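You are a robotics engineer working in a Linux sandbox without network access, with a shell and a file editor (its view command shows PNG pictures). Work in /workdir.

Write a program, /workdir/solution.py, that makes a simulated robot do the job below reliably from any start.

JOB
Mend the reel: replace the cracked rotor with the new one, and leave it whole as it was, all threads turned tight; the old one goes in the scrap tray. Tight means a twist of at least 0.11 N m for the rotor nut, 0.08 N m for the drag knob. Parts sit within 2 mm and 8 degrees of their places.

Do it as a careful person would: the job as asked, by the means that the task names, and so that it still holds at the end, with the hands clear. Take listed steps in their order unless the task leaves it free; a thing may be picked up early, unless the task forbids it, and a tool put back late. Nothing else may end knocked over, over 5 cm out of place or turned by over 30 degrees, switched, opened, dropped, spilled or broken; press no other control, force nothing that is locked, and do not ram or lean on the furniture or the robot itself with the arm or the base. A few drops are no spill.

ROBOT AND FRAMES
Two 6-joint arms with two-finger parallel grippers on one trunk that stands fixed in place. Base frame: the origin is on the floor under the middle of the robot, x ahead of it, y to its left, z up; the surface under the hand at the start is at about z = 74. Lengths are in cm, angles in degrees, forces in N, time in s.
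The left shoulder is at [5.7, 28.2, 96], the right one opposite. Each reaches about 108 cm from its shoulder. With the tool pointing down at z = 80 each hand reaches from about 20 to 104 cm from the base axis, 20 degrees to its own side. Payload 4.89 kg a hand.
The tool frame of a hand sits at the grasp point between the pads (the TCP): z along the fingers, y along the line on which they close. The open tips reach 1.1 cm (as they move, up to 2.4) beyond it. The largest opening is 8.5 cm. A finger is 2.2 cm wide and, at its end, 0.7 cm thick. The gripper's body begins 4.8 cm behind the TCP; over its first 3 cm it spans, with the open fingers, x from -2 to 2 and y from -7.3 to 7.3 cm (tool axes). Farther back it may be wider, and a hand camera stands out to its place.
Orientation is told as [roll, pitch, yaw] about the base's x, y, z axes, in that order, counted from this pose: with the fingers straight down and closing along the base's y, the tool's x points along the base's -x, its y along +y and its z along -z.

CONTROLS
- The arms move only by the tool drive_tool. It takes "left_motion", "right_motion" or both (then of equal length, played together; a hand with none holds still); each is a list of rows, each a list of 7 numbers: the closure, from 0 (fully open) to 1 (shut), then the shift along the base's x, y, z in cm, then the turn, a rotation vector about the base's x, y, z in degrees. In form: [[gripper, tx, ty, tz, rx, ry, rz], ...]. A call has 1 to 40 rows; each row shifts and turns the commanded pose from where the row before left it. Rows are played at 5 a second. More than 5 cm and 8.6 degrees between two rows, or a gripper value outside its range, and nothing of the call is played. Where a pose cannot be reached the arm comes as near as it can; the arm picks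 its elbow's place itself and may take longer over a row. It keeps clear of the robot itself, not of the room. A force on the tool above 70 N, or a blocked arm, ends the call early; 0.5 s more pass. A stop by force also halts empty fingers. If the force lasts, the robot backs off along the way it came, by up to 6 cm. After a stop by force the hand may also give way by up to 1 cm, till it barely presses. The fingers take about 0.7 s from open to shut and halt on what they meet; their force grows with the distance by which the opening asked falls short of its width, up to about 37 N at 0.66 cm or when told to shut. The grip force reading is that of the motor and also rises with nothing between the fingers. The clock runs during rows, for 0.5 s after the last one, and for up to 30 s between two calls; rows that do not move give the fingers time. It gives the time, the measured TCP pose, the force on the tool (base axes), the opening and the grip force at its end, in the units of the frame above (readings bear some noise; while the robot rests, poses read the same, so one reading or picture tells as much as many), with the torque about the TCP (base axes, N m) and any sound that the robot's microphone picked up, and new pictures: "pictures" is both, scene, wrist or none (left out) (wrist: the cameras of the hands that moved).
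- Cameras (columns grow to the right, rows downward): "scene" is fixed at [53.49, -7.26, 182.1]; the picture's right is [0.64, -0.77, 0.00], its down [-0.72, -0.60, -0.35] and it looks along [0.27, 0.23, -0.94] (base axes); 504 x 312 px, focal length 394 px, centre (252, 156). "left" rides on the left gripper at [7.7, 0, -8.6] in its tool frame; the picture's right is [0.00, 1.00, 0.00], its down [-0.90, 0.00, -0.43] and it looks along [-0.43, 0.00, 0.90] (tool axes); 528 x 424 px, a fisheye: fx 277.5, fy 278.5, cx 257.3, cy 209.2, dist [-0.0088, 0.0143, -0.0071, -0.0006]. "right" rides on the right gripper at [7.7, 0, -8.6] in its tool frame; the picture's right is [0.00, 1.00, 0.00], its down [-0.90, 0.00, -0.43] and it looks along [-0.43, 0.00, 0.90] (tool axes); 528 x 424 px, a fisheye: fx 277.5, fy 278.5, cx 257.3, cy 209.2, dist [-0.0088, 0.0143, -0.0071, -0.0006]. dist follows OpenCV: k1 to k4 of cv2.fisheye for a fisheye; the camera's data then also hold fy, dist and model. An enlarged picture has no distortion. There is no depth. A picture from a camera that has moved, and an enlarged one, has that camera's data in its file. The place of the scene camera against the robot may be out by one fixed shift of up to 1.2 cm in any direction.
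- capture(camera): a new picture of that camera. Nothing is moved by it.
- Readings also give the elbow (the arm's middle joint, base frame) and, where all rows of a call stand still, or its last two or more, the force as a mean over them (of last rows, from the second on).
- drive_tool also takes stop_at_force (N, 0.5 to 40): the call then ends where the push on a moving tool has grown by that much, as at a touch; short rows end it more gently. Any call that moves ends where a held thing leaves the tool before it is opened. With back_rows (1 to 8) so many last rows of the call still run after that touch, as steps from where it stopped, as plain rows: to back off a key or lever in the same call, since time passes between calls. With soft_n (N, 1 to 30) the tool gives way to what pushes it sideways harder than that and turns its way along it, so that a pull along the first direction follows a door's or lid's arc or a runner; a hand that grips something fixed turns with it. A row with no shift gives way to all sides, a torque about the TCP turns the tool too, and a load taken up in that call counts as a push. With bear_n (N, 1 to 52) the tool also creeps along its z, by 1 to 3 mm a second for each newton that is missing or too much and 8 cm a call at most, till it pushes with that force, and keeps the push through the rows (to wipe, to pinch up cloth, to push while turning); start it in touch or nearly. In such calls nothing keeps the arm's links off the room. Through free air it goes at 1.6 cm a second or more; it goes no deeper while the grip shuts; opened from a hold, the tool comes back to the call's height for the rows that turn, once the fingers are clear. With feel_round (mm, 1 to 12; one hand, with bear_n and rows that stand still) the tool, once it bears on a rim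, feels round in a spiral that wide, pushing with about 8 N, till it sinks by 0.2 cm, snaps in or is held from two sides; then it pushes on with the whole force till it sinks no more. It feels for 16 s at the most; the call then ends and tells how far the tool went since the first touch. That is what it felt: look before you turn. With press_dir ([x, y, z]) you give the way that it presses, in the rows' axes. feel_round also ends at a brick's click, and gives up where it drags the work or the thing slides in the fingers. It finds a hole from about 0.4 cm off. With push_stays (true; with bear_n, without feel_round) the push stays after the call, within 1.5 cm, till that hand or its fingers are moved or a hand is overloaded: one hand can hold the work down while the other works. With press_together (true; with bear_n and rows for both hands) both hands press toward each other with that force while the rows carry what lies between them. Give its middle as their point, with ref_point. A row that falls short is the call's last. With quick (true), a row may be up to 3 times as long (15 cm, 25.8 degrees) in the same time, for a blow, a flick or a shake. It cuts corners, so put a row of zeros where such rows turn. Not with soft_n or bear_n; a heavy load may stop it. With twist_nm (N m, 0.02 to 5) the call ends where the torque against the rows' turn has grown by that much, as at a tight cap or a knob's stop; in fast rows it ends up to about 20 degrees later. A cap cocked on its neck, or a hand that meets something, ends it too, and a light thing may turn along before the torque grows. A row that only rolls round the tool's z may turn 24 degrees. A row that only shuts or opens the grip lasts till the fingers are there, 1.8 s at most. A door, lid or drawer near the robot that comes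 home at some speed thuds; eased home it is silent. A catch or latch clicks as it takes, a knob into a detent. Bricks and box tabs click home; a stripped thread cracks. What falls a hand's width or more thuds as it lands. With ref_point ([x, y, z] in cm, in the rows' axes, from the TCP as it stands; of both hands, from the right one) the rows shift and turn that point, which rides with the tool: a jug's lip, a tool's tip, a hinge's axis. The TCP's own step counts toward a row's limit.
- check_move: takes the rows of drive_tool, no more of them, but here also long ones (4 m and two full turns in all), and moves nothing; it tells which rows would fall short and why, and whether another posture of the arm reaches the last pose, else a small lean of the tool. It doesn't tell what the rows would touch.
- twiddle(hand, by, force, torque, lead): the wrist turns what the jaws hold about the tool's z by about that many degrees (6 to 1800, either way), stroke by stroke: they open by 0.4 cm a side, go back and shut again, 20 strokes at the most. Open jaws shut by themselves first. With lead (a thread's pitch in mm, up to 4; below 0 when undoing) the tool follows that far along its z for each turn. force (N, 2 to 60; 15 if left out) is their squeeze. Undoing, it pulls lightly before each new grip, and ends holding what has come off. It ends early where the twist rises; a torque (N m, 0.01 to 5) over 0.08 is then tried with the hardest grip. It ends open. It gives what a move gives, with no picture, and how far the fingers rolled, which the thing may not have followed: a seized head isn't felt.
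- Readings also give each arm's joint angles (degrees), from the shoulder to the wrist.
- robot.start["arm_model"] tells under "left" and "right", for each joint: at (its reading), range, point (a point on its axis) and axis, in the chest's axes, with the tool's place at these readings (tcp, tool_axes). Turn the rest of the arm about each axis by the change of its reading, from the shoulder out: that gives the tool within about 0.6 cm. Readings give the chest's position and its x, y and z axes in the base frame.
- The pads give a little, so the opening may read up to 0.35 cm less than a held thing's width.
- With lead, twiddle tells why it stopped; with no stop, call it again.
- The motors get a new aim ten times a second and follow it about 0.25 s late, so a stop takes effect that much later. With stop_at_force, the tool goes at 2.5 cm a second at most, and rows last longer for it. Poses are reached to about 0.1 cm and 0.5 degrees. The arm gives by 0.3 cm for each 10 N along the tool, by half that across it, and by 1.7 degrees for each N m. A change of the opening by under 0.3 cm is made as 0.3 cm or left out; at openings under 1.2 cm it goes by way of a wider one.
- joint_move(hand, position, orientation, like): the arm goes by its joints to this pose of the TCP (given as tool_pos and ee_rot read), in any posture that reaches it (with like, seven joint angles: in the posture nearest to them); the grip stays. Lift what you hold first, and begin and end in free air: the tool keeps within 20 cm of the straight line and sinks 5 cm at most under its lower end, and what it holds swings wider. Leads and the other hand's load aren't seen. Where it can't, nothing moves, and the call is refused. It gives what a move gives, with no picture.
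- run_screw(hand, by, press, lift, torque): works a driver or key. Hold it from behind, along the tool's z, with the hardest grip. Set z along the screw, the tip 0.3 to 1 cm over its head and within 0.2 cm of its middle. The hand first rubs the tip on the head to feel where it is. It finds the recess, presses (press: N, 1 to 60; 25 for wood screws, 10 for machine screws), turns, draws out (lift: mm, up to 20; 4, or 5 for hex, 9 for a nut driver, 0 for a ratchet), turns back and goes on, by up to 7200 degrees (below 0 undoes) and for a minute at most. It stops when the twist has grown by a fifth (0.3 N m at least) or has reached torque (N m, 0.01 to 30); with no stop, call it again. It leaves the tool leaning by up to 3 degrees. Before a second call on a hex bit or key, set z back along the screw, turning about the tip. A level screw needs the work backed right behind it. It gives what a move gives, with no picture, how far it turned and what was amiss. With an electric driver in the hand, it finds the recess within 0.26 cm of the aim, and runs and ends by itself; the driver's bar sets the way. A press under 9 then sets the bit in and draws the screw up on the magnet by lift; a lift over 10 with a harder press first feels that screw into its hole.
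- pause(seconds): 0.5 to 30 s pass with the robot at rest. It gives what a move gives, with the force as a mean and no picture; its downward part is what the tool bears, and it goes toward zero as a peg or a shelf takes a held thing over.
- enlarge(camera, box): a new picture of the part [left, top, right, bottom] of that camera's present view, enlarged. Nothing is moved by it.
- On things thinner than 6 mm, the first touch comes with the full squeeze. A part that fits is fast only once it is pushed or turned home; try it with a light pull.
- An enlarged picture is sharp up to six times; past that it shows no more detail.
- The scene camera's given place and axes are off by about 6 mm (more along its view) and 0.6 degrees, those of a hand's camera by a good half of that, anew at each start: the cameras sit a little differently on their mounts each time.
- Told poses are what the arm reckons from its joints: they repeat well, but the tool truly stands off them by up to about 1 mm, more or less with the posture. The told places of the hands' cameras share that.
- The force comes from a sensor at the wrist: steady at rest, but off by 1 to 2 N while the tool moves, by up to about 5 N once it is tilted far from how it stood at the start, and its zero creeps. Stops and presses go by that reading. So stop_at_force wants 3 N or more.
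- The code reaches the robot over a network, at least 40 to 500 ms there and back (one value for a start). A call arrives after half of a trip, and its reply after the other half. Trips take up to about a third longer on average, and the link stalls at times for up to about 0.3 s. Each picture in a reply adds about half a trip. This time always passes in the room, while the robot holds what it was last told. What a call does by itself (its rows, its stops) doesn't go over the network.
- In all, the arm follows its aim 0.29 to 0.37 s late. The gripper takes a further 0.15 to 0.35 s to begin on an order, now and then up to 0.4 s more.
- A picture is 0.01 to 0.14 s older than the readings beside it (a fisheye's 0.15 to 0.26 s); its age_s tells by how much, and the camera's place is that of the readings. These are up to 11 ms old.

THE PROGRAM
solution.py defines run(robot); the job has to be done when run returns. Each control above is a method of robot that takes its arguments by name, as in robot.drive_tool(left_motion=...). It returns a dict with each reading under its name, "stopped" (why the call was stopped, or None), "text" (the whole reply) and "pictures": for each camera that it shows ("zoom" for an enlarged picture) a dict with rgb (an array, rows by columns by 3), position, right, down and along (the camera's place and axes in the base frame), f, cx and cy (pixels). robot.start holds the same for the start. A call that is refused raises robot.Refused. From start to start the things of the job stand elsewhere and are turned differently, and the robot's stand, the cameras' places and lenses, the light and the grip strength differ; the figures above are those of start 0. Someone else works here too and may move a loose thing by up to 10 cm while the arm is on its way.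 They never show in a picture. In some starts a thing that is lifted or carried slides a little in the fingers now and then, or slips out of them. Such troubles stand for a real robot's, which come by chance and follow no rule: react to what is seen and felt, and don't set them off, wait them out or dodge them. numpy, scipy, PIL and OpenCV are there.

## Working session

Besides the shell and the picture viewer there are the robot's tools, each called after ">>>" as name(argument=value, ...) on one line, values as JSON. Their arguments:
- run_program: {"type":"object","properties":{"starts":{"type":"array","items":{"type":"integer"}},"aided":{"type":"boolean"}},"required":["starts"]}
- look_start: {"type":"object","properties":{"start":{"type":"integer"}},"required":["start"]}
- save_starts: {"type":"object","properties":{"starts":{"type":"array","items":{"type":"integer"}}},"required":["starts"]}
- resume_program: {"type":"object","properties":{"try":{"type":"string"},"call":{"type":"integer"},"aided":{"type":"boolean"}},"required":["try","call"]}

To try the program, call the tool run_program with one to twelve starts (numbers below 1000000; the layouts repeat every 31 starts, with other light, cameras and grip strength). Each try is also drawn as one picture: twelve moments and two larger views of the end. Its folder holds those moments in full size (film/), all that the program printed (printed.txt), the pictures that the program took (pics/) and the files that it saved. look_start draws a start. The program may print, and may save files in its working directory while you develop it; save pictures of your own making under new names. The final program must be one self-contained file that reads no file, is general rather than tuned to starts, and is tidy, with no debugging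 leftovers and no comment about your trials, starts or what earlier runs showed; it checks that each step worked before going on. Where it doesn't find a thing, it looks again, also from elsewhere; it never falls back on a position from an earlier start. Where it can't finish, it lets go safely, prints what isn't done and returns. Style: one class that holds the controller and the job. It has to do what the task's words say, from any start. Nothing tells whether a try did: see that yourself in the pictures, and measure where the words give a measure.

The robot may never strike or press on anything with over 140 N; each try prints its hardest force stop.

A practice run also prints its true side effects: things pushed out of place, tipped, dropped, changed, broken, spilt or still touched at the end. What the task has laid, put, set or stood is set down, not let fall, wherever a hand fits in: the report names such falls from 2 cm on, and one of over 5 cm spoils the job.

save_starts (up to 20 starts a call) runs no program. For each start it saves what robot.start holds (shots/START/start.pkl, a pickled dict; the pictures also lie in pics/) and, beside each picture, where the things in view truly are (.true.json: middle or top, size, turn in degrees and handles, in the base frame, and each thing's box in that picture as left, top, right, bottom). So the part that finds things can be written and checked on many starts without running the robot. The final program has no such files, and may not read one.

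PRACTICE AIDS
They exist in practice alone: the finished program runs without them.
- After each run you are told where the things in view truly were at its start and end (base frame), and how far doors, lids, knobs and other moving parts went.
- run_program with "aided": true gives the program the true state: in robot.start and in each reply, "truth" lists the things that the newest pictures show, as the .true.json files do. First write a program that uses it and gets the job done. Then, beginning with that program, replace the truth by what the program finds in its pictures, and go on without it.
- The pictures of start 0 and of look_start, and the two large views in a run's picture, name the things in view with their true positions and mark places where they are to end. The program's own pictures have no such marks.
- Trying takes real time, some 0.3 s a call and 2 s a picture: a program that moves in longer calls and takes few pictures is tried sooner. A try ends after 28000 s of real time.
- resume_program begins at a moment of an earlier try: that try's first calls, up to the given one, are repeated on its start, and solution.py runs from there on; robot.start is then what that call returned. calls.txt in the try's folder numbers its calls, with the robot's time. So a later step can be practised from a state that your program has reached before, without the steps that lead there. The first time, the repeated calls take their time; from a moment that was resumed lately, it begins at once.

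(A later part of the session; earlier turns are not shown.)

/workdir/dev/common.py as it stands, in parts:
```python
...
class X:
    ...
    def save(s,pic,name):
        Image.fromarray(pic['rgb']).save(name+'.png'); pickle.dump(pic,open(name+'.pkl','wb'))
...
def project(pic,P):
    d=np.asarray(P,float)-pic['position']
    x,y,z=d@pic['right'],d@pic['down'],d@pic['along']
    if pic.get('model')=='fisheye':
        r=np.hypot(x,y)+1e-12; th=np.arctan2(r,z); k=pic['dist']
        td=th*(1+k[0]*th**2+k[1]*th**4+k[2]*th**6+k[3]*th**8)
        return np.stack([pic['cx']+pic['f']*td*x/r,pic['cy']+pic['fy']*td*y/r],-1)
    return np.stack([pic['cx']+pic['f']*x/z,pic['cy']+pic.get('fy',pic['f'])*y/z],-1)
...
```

View /workdir/dev/m.png

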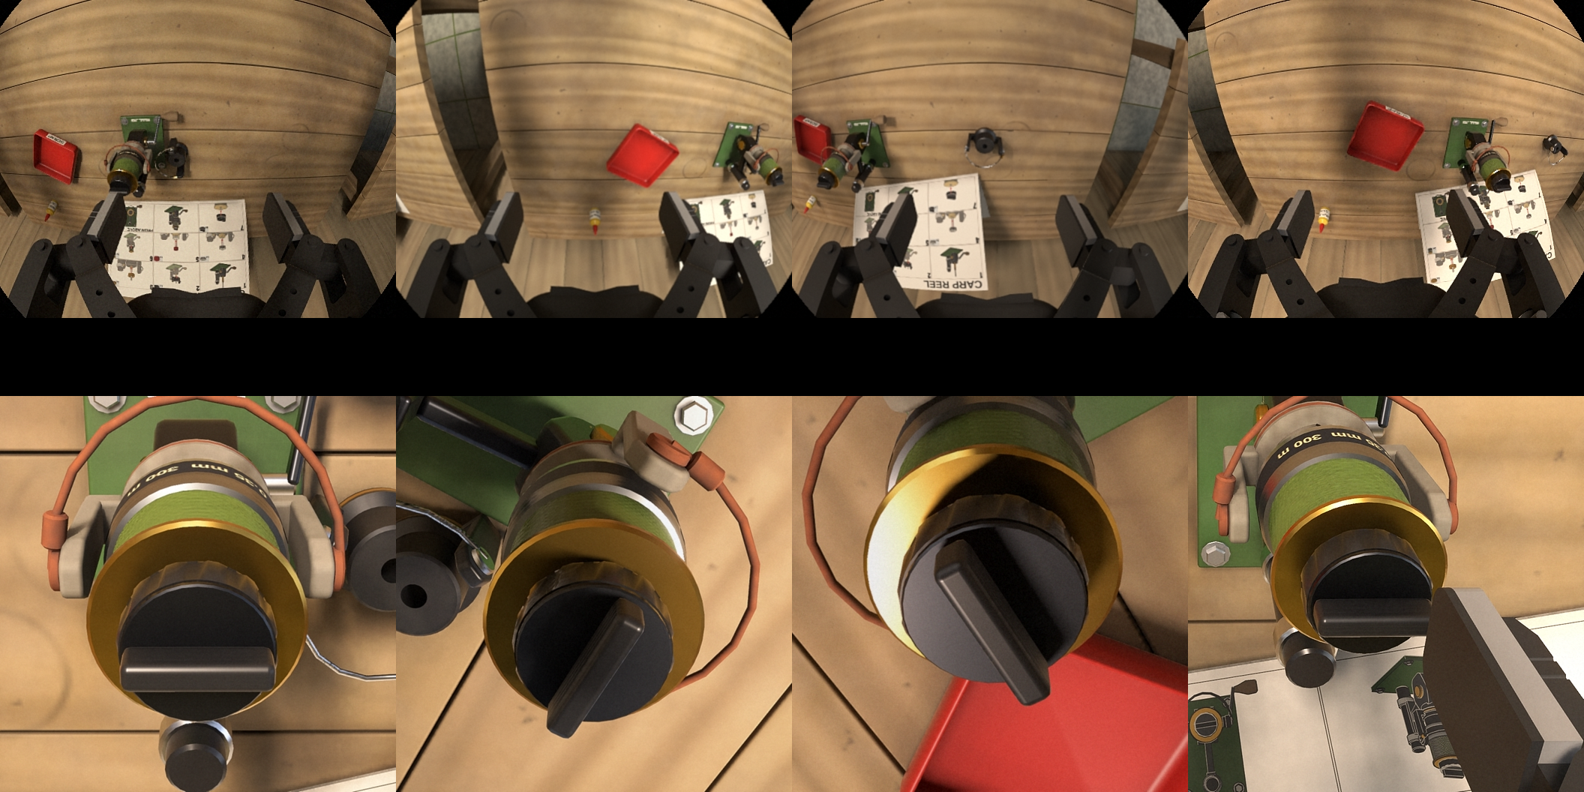

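```bash
cd /workdir; grep -A4 -B2 'got 310' runs/009_start1/printed.txt | cut -c1-330; grep -i 'thud\|sound\|click\b' -r runs/*/printed.txt | grep -v wheel | head -5 | cut -c1-200; python3 - <<'EOF'
import pickle,sys,numpy as np
sys.path.insert(0,'dev')
from common import *
for n in ['007_start1/knob_in','007_start1/spool_in','008_start1/spacer_in','008_start1/nut_in','009_start1/new_top','010_start4/cal0']:
    p=pickle.load(open('runs/'+n+'.pkl','rb')); print(n,p['position'],p['along'],p['f'],p['cx'],p['cy'],p['rgb'].shape)
EOF
```

```text
move t 307.3 [66.06, 38.05, 97.49] [0.1, -0.3, 0.2] F [-0.1, 0.2, 0.0] M [-0.04, -0.01, -0.01] w 3.53 gf 0.0 stop None
move t 309.0 [66.0, 37.97, 76.57] [0.2, -0.1, 0.3] F [0.1, 0.1, 0.0] M [-0.03, 0.0, 0.02] w 3.53 gf 0.0 stop None
got 310.5 [65.99, 37.97, 76.57] 0.3 F [0.0, 0.0, 0.5] Mz 0.03 w 2.39  
move t 312.0 [66.0, 37.98, 94.48] [0.2, -0.2, 0.3] F [-0.1, -0.1, -0.2] M [0.0, -0.02, -0.02] w 0.0 gf 27.4 stop stopped in row 5 (left hand): the held thing left the tool; the commanded pose is now the measured one
move t 313.9 [81.95, 14.93, 97.45] [0.3, 0.0, 0.3] F [0.1, 0.0, -0.1] M [-0.05, 0.03, 0.02] w 0.0 gf 27.1 stop None
move t 316.9 [81.99, 15.05, 96.27] [0.3, -0.1, 154.8] F [-0.1, 0.1, 0.2] M [-0.04, -0.02, 0.02] w 0.0 gf 27.3 stop None
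dn 318.2 [81.95, 15.04, 95.8] 154.8 F [-0.5, -0.1, 1.2] Mz 0.02 w 0.0 stopped in row 3 (left hand): the force on the tool changed  
007_start1/knob_in [ 74.36  15.04 107.78] [ 4.286e-01  4.000e-04 -9.034e-01] 1137.5 265.1 48.5 (528, 528, 3)
007_start1/spool_in [ 74.34  15.06 110.63] [ 4.290e-01 -8.000e-04 -9.033e-01] 626.9 267.5 129.1 (528, 528, 3)
008_start1/spacer_in [ 74.33  14.98 106.21] [ 4.292e-01 -7.000e-04 -9.032e-01] 1751.5 265.9 -55.4 (528, 528, 3)
008_start1/nut_in [ 74.38  14.91 106.21] [ 0.4291  0.0048 -0.9033] 1751.5 265.9 -55.4 (528, 528, 3)
009_start1/new_top [71.67 49.83 98.76] [ 0.4006 -0.1574 -0.9027] 1163.5 265.2 376.2 (528, 528, 3)
010_start4/cal0 [ 74.3    4.94 109.62] [ 4.325e-01  4.000e-04 -9.016e-01] 995.3 261.0 295.9 (528, 528, 3)
```

```bash
cd /workdir; cat > dev/vis.py <<'EOF'
import numpy as np, cv2, pickle, sys
from PIL import Image
sys.path.insert(0,'/workdir/dev')
from common import project
def L(n): return pickle.load(open('/workdir/runs/'+n+'.pkl','rb'))
def ortho(pic,c,z,half,res):
    g=np.arange(-half,half+1e-9,res); X,Y=np.meshgrid(c[0]-g,c[1]-g,indexing='ij')
    uv=project(pic,np.stack([X,Y,np.full_like(X,z)],-1)).astype(np.float32)
    return cv2.remap(pic['rgb'],uv[...,0],uv[...,1],cv2.INTER_CUBIC)
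def grid(im,half,res,step=1):
    im=im.copy()
    for k in np.arange(-int(half),int(half)+.1,step):
        i=int(round((half+k)/res)); col=(0,255,255) if k else (255,255,0)
        if i<im.shape[0]:
            im[i,::4]=col; im[::4,i]=col
    return im
def gam(im,g=0.6): return (255*(im/255.)**g).astype(np.uint8)
EOF
python3 - <<'EOF'
import sys; sys.path.insert(0,'dev')
from vis import *
ims=[]
def vert(pic,o,a,half,res):
    g=np.arange(-half,half+1e-9,res); Z,A=np.meshgrid(-g,g,indexing='ij')
    P=np.array(o)+A[...,None]*np.array(a)+Z[...,None]*np.array([0,0,1.])
    uv=project(pic,P).astype(np.float32); return grid(gam(cv2.remap(pic['rgb'],uv[...,0],uv[...,1],cv2.INTER_CUBIC)),half,res)
ims.append(vert(L('003_start1/c_z'),[82,15,88],[0,-1,0],6,.0235))
ims.append(vert(L('003_start1/d_z'),[82,18.6,88],[-1,0,0],6,.0235))
ims.append(vert(L('003_start1/d'),[82,15,85],[-1,0,0],12,.047))
ims.append(grid(gam(ortho(L('010_start4/cal0'),[82,5],88.5,6,.0235)),6,.0235))
ims.append(grid(gam(ortho(L('007_start1/stack_top_f'),[82,15],74.6,12,.047)),12,.047))
ims.append(grid(gam(ortho(L('009_start1/new_top'),[78.83,46.99],80.2,6,.0235)),6,.0235))
Image.fromarray(np.vstack([np.hstack(ims[:3]),np.hstack(ims[3:])])).save('dev/m.png')
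EOF
```

```text
(no output)
```

View /workdir/dev/m.png

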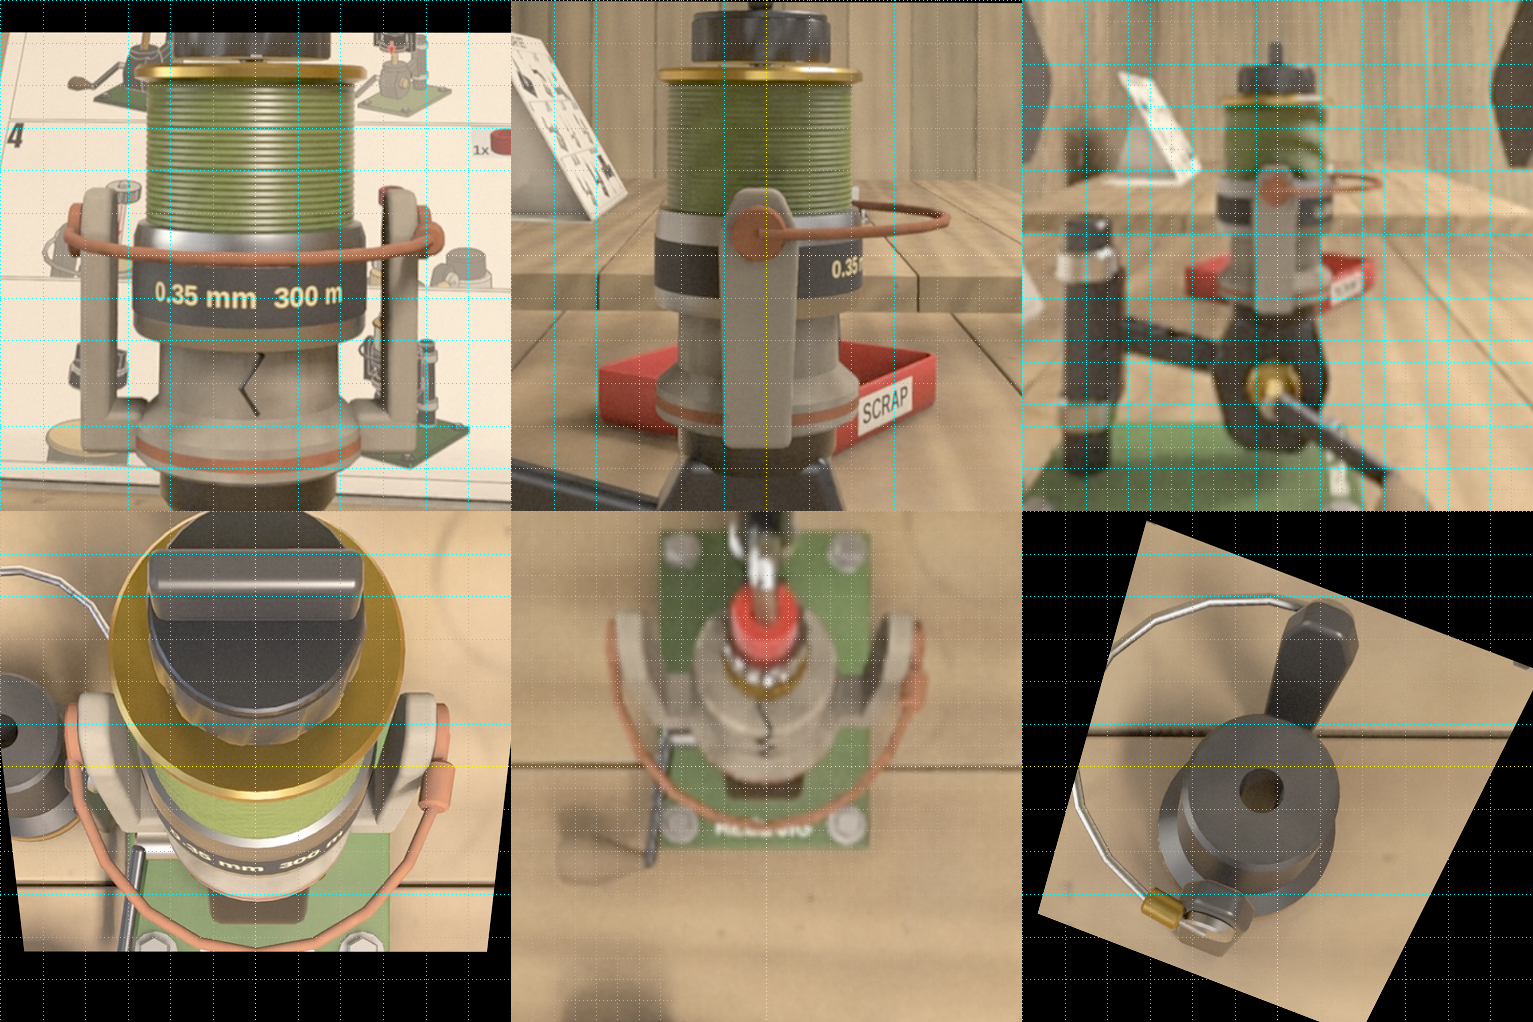

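```bash
cd /workdir; cat > dev/fit0.py <<'EOF'
import sys; sys.path.insert(0,'/workdir/dev')
from vis import *
import time
# rings: radius, height, arc: 'all','near','far'
RINGS={
 'knob':[(1.9,0.03,'near'),(1.9,1.2,'near'),(1.78,1.4,'all')],
 'spool':[(2.75,6.17,'all'),(2.68,6.25,'all'),(0.34,6.25,'all'),(2.75,6.0,'near')],
 'spacer':[(0.8,0.96,'all'),(0.74,1.02,'all'),(0.41,1.02,'all'),(0.35,0.96,'all'),(0.8,0.05,'near')],
 'wheel':[(1.13,0.95,'all'),(0.41,0.95,'all'),(0.35,0.89,'all')],
 'nut':[(1.2,1.0,'all'),(0.6,1.0,'all'),(0.54,0.94,'all')],
 'rotor':[(2.1,3.85,'all'),(1.96,4.0,'all'),(0.58,4.0,'all')],
 'post':[(1.05,0.,'all')],
}
def ring_model(name,toward):
    P=[];T=[]
    for r,h,arc in RINGS[name]:
        a=np.linspace(0,2*np.pi,48,endpoint=False) if arc=='all' else toward+np.linspace(-1.2,1.2,18)
        P.append(np.c_[r*np.cos(a),r*np.sin(a),np.full(len(a),h)]); T.append(np.c_[-np.sin(a),np.cos(a),0*a])
    return np.vstack(P),np.vstack(T)
def field(pic,sigma):
    im=cv2.GaussianBlur(np.sqrt(pic['rgb'].astype(np.float32)/255),(0,0),sigma)
    gx=cv2.Sobel(im,-1,1,0)*(sigma*0.31); gy=cv2.Sobel(im,-1,0,1)*(sigma*0.31)
    xx,yy,xy=(gx*gx).sum(2),(gy*gy).sum(2),(gx*gy).sum(2)
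    m=np.sqrt(xx+yy)+1e-6; w=1/(m*(m+0.06))
    return np.dstack([(xx-yy)*w,2*xy*w])
def score(pic,F,P,T):
    uv=project(pic,P); d=project(pic,P+0.01*T)-uv
    s=cv2.remap(F,uv.astype(np.float32),None,cv2.INTER_LINEAR)
    n=(d**2).sum(-1)+1e-12
    return ((s[...,0]*(d[...,1]**2-d[...,0]**2)-s[...,1]*2*d[...,0]*d[...,1])/n).mean(-1)
def fit(pic,name,guess,span,zspan=0):
    best=np.array(guess,float); top=RINGS[name][0][1]
    step=0.1
    for step,blur in ((0.1,0.07),(0.03,0.035),(0.01,0.02)):
        ray=best+[0,0,top]-pic['position']; scale=pic['f']/np.linalg.norm(ray)
        P,T=ring_model(name,np.arctan2(-ray[1],-ray[0]))
        F=field(pic,max(0.8,blur*scale))
        g=np.arange(-round(span/step),round(span/step)+1)*step
        gz=np.arange(-round(zspan/step/4),round(zspan/step/4)+1)*step*4
        X,Y,Z=[v.ravel() for v in np.meshgrid(g,g,gz)]
        C=best+np.c_[X,Y,0*X]+Z[:,None]*ray/ray[2]
        s=score(pic,F,C[:,None]+P,T); i=s.argmax(); best=C[i]
        span=step*1.2; zspan=zspan and step*4.8
    return best,s[i],(P,T)
def draw(pic,c,P):
    im=gam(pic['rgb'],0.7).copy()
    for u,v in project(pic,c+P): cv2.circle(im,(int(u*16),int(v*16)),14,(0,255,255),-1,cv2.LINE_AA,4)
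    return im
if __name__=='__main__':
    ims=[]
    for n,name,g in [('007_start1/knob_in','knob',[82.03,15.03,99.07-2.84]),('007_start1/spool_in','spool',[82.02,15.04,101.92-6.09]),('008_start1/spacer_in','spacer',[82,15,97.5-2.65]),('008_start1/wheel_in','wheel',[82,15,97.5-2.45]),('008_start1/nut_in','nut',[82,15,97.5-2.77]),('009_start1/new_in','rotor',[78.83,46.99,101-5.6])]:
        pic=L(n); t=time.time(); c,s,(P,T)=fit(pic,name,g,0.6,0.8); print(n,np.round(c-g,2),round(s,2),round(time.time()-t,2)); ims.append(draw(pic,c,P))
    Image.fromarray(np.vstack([np.hstack(ims[:3]),np.hstack(ims[3:])])).save('/workdir/dev/m.png')
    for st,a in (('0',[82,15]),('3',[82,-5]),('4',[82,5]),('8',[87,15])):
        for k in range(6):
            pic=L(f'010_start{st}/cal{k}'); g=[*a,86.08]; c,s,_=fit(pic,'spool',g,1.0,0.8); print(st,k,np.round(c-g,2),round(s,2))
EOF
python3 dev/fit0.py
```

```text
007_start1/knob_in [ 0.39  0.11 -0.44] 0.59 0.11
007_start1/spool_in [ 0.22  0.11 -0.2 ] 0.68 0.11
008_start1/spacer_in [ 0.3   0.08 -0.32] 0.59 0.12
008_start1/wheel_in [ 0.47  0.07 -0.48] 0.61 0.11
008_start1/nut_in [ 0.34  0.1  -0.16] 0.69 0.11
009_start1/new_in [ 0.27  0.08 -0.16] 0.68 0.1
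0 0 [0.03 0.06 0.08] 0.45
0 1 [-0.22 -0.02  0.08] 0.46
0 2 [-0.01 -0.16  0.2 ] 0.47
0 3 [-0.01 -0.17  0.12] 0.4
0 4 [0.02 0.12 0.24] 0.29
0 5 [-0.23  0.18  0.36] 0.33
3 0 [ 0.24 -0.08 -0.48] 0.5
3 1 [-0.08  0.28 -0.36] 0.42
3 2 [-0.26 -0.13 -0.4 ] 0.46
3 3 [-0.22 -0.15 -0.4 ] 0.4
3 4 [ 0.18 -0.05 -0.32] 0.4
3 5 [ 0.32  0.01 -0.68] 0.37
4 0 [ 0.55 -0.02  0.68] 0.48
4 1 [-0.23  0.49  0.72] 0.45
4 2 [-0.29 -0.41  0.76] 0.43
4 3 [-0.25 -0.48  0.68] 0.39
4 4 [0.52 0.   0.72] 0.38
4 5 [ 0.58 -0.07  0.6 ] 0.4
8 0 [-0.05  0.2  -0.52] 0.5
8 1 [ 0.   -0.04 -0.44] 0.43
8 2 [ 0.12  0.14 -0.52] 0.45
8 3 [ 0.16  0.12 -0.4 ] 0.39
8 4 [-0.05  0.21 -0.44] 0.42
8 5 [-0.13  0.23 -0.24] 0.37
```

View /workdir/dev/m.png

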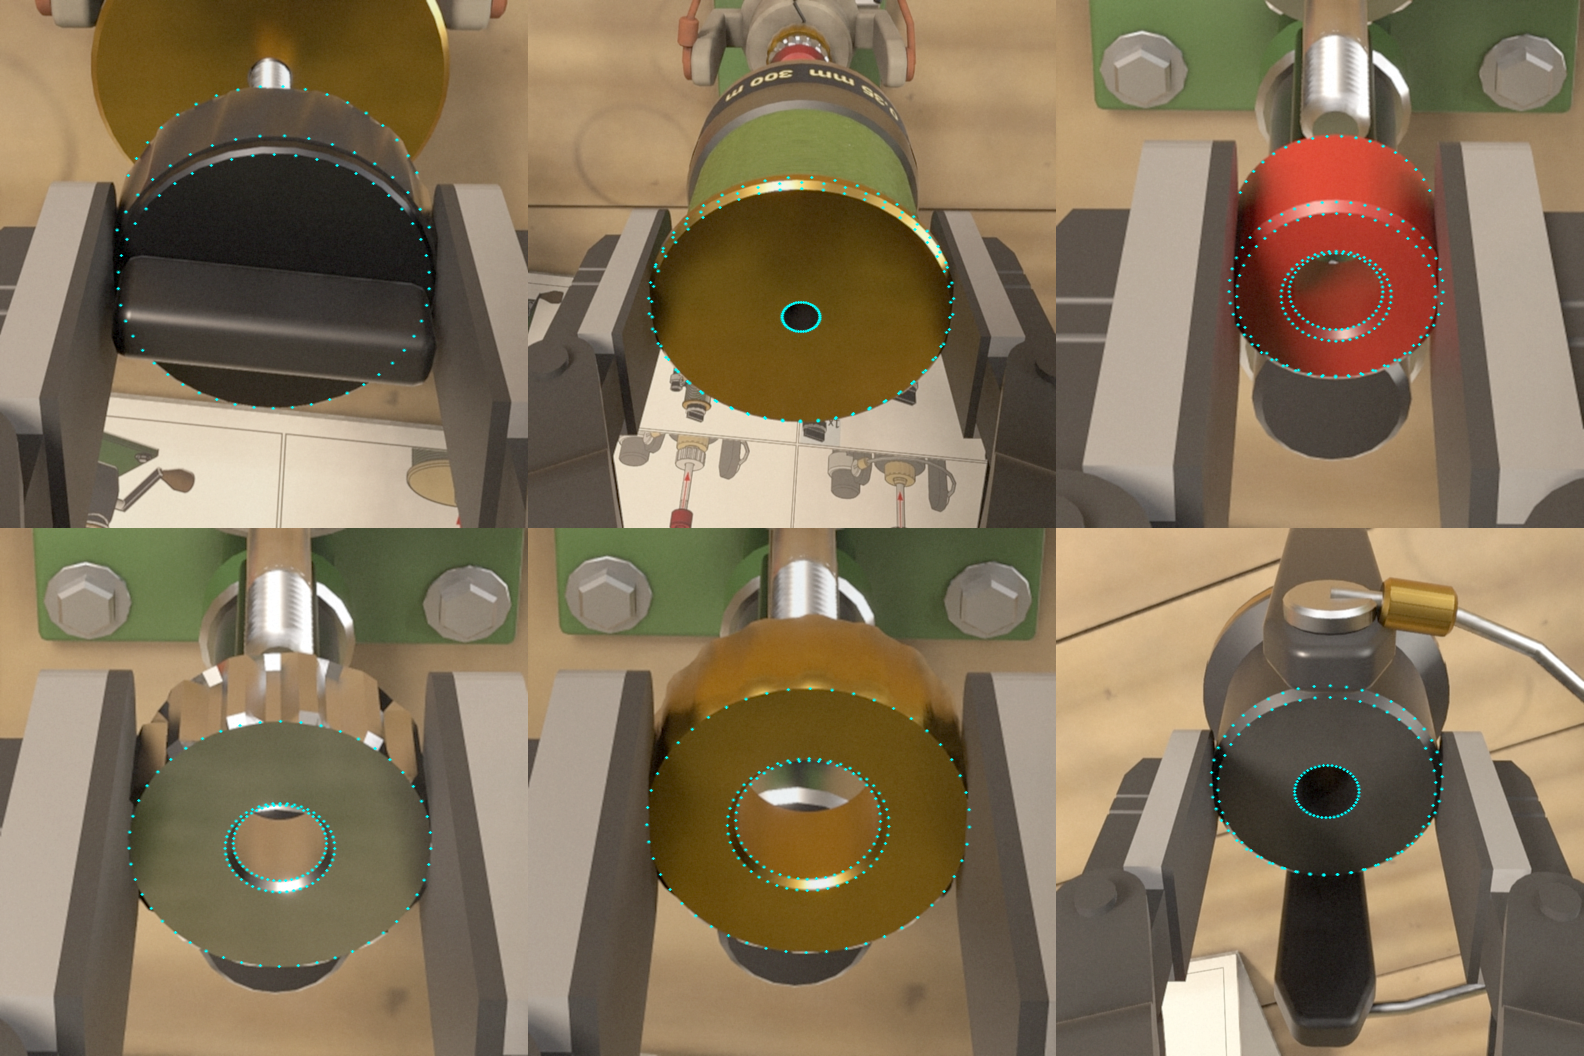

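```bash
cd /workdir; cat > dev/fit1.py <<'EOF'
import sys; sys.path.insert(0,'/workdir/dev')
from fit0 import *
def rotor_lines():
    segs=[]
    for s in (1,-1):
        for u in (1,-1):
            segs+=[[(0.8*u,3.95*s,1.5),(0.8*u,3.95*s,5.5)],[(0.8*u,3.2*s,1.5),(0.8*u,3.2*s,5.5)],[(0.47*u,3.2*s,6.25),(0.47*u,3.95*s,6.25)],[(0.8*u,3.95*s,5.5),(0.47*u,3.95*s,6.25)],[(0.8*u,3.2*s,5.5),(0.47*u,3.2*s,6.25)]]
        segs+=[[(-.45,3.95*s,6.25),(.45,3.95*s,6.25)],[(-.45,3.2*s,6.25),(.45,3.2*s,6.25)]]
    P=[];T=[]
    for a,b in np.array(segs):
        n=int(np.clip(np.linalg.norm(b-a)/0.3,3,8)); P.append(a+np.outer((np.arange(n)+.5)/n,b-a)); T.append(np.tile((b-a)/np.linalg.norm(b-a),(n,1)))
    t=np.linspace(-1.25,1.25,30)
    for d in (-.1,.1):
        P.append(np.c_[0.45+(4.7+d)*np.cos(t),(4.3+d)*np.sin(t),5.3+0.2*np.cos(t)]); T.append(np.c_[-np.sin(t),np.cos(t),0*t])
    return np.vstack(P),np.vstack(T)
def yawfit(pic,c):
    P,T=rotor_lines(); scale=pic['f']/np.linalg.norm(c+[0,0,4]-pic['position'])
    A=np.arange(0,360,1.); R=np.array([[[np.cos(a),np.sin(a),0],[-np.sin(a),np.cos(a),0],[0,0,1]] for a in np.radians(A)])
    s=score(pic,field(pic,max(.8,0.06*scale)),c+P@R,T@R); i=s.argmax()
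    far=np.abs((A-A[i]+180)%360-180)>20
    return A[i],s[i],s[far].max(),P@R[i]
if __name__=='__main__':
    ims=[]
    for n,g,y in [('003_start1/e_z',[78.83,46.99,74],69),('009_start1/new_top',[78.83,46.99,74],69),('009_start1/new_in',[78.83,46.99,95.4],69),('008_start1/rotor_in',[82,15,95.4],180),('007_start1/stack_top_f',[82,15,83.2],180),('003_start1/e',[78.83,46.99,74],69)]:
        pic=L(n); c,s,_=fit(pic,'rotor',g,0.6,0.8); a,s1,s2,P=yawfit(pic,c); print(n,np.round(c-g,2),round(s,2),a,y,round(s1,2),round(s2,2)); ims.append(cv2.resize(draw(pic,c,P),(528,528)))
    Image.fromarray(np.vstack([np.hstack(ims[:3]),np.hstack(ims[3:])])).save('/workdir/dev/m.png')
EOF
python3 dev/fit1.py; cat > dev/col0.py <<'EOF'
import sys; sys.path.insert(0,'/workdir/dev')
from vis import *
ims=[]
for st in '0348':
  row=[]
  for c in ('left','right'):
    pic=L(f'010_start{st}/survey_{c}')
    im=ortho(pic,[75,0],74.3,60,0.4)[60:240].astype(np.float32)+4
    ref=np.median(pic['rgb'][:200,100:430].reshape(-1,3),0)+4
    r=np.log(im/ref); rg=r[...,0]-r[...,1]; bg=r[...,2]-r[...,1]; br=r[...,1]
    wood=(abs(rg)<.13)&(abs(bg)<.22)&(br>-.9)&(br<.7)
    out=np.zeros(im.shape,np.uint8); out[wood]=(150,120,80); out[rg>.6]=(255,0,0); out[(rg<-.4)&(bg<.15)]=(0,255,0); out[(br<-.7)&(bg>.15)&(rg<.3)&(rg>-.4)]=(0,0,255)
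    row+=[im.clip(0,255).astype(np.uint8),out]; print(st,c,ref)
  ims.append(np.hstack(row))
Image.fromarray(np.vstack(ims)).save('/workdir/dev/m2.png')
EOF
python3 dev/col0.py
```

```text
003_start1/e_z [ 0.18  0.17 -0.16] 0.49 70.0 69 0.3 0.2
009_start1/new_top [ 0.26  0.06 -0.12] 0.57 69.0 69 0.28 0.21
009_start1/new_in [ 0.27  0.08 -0.16] 0.68 69.0 69 0.29 0.25
008_start1/rotor_in [-0.07  0.22 -0.2 ] 0.64 359.0 180 0.22 0.21
007_start1/stack_top_f [0.29 0.07 0.12] 0.24 177.0 180 0.35 0.22
003_start1/e [ 0.2   0.14 -0.4 ] 0.48 69.0 69 0.35 0.2
0 left [154. 122.  83.]
0 right [170. 136.  98.]
3 left [162. 129.  92.]
3 right [165. 128.  89.]
4 left [176. 139.  97.]
4 right [178. 135.  92.]
8 left [185. 140.  98.]
8 right [156. 118.  86.]
```

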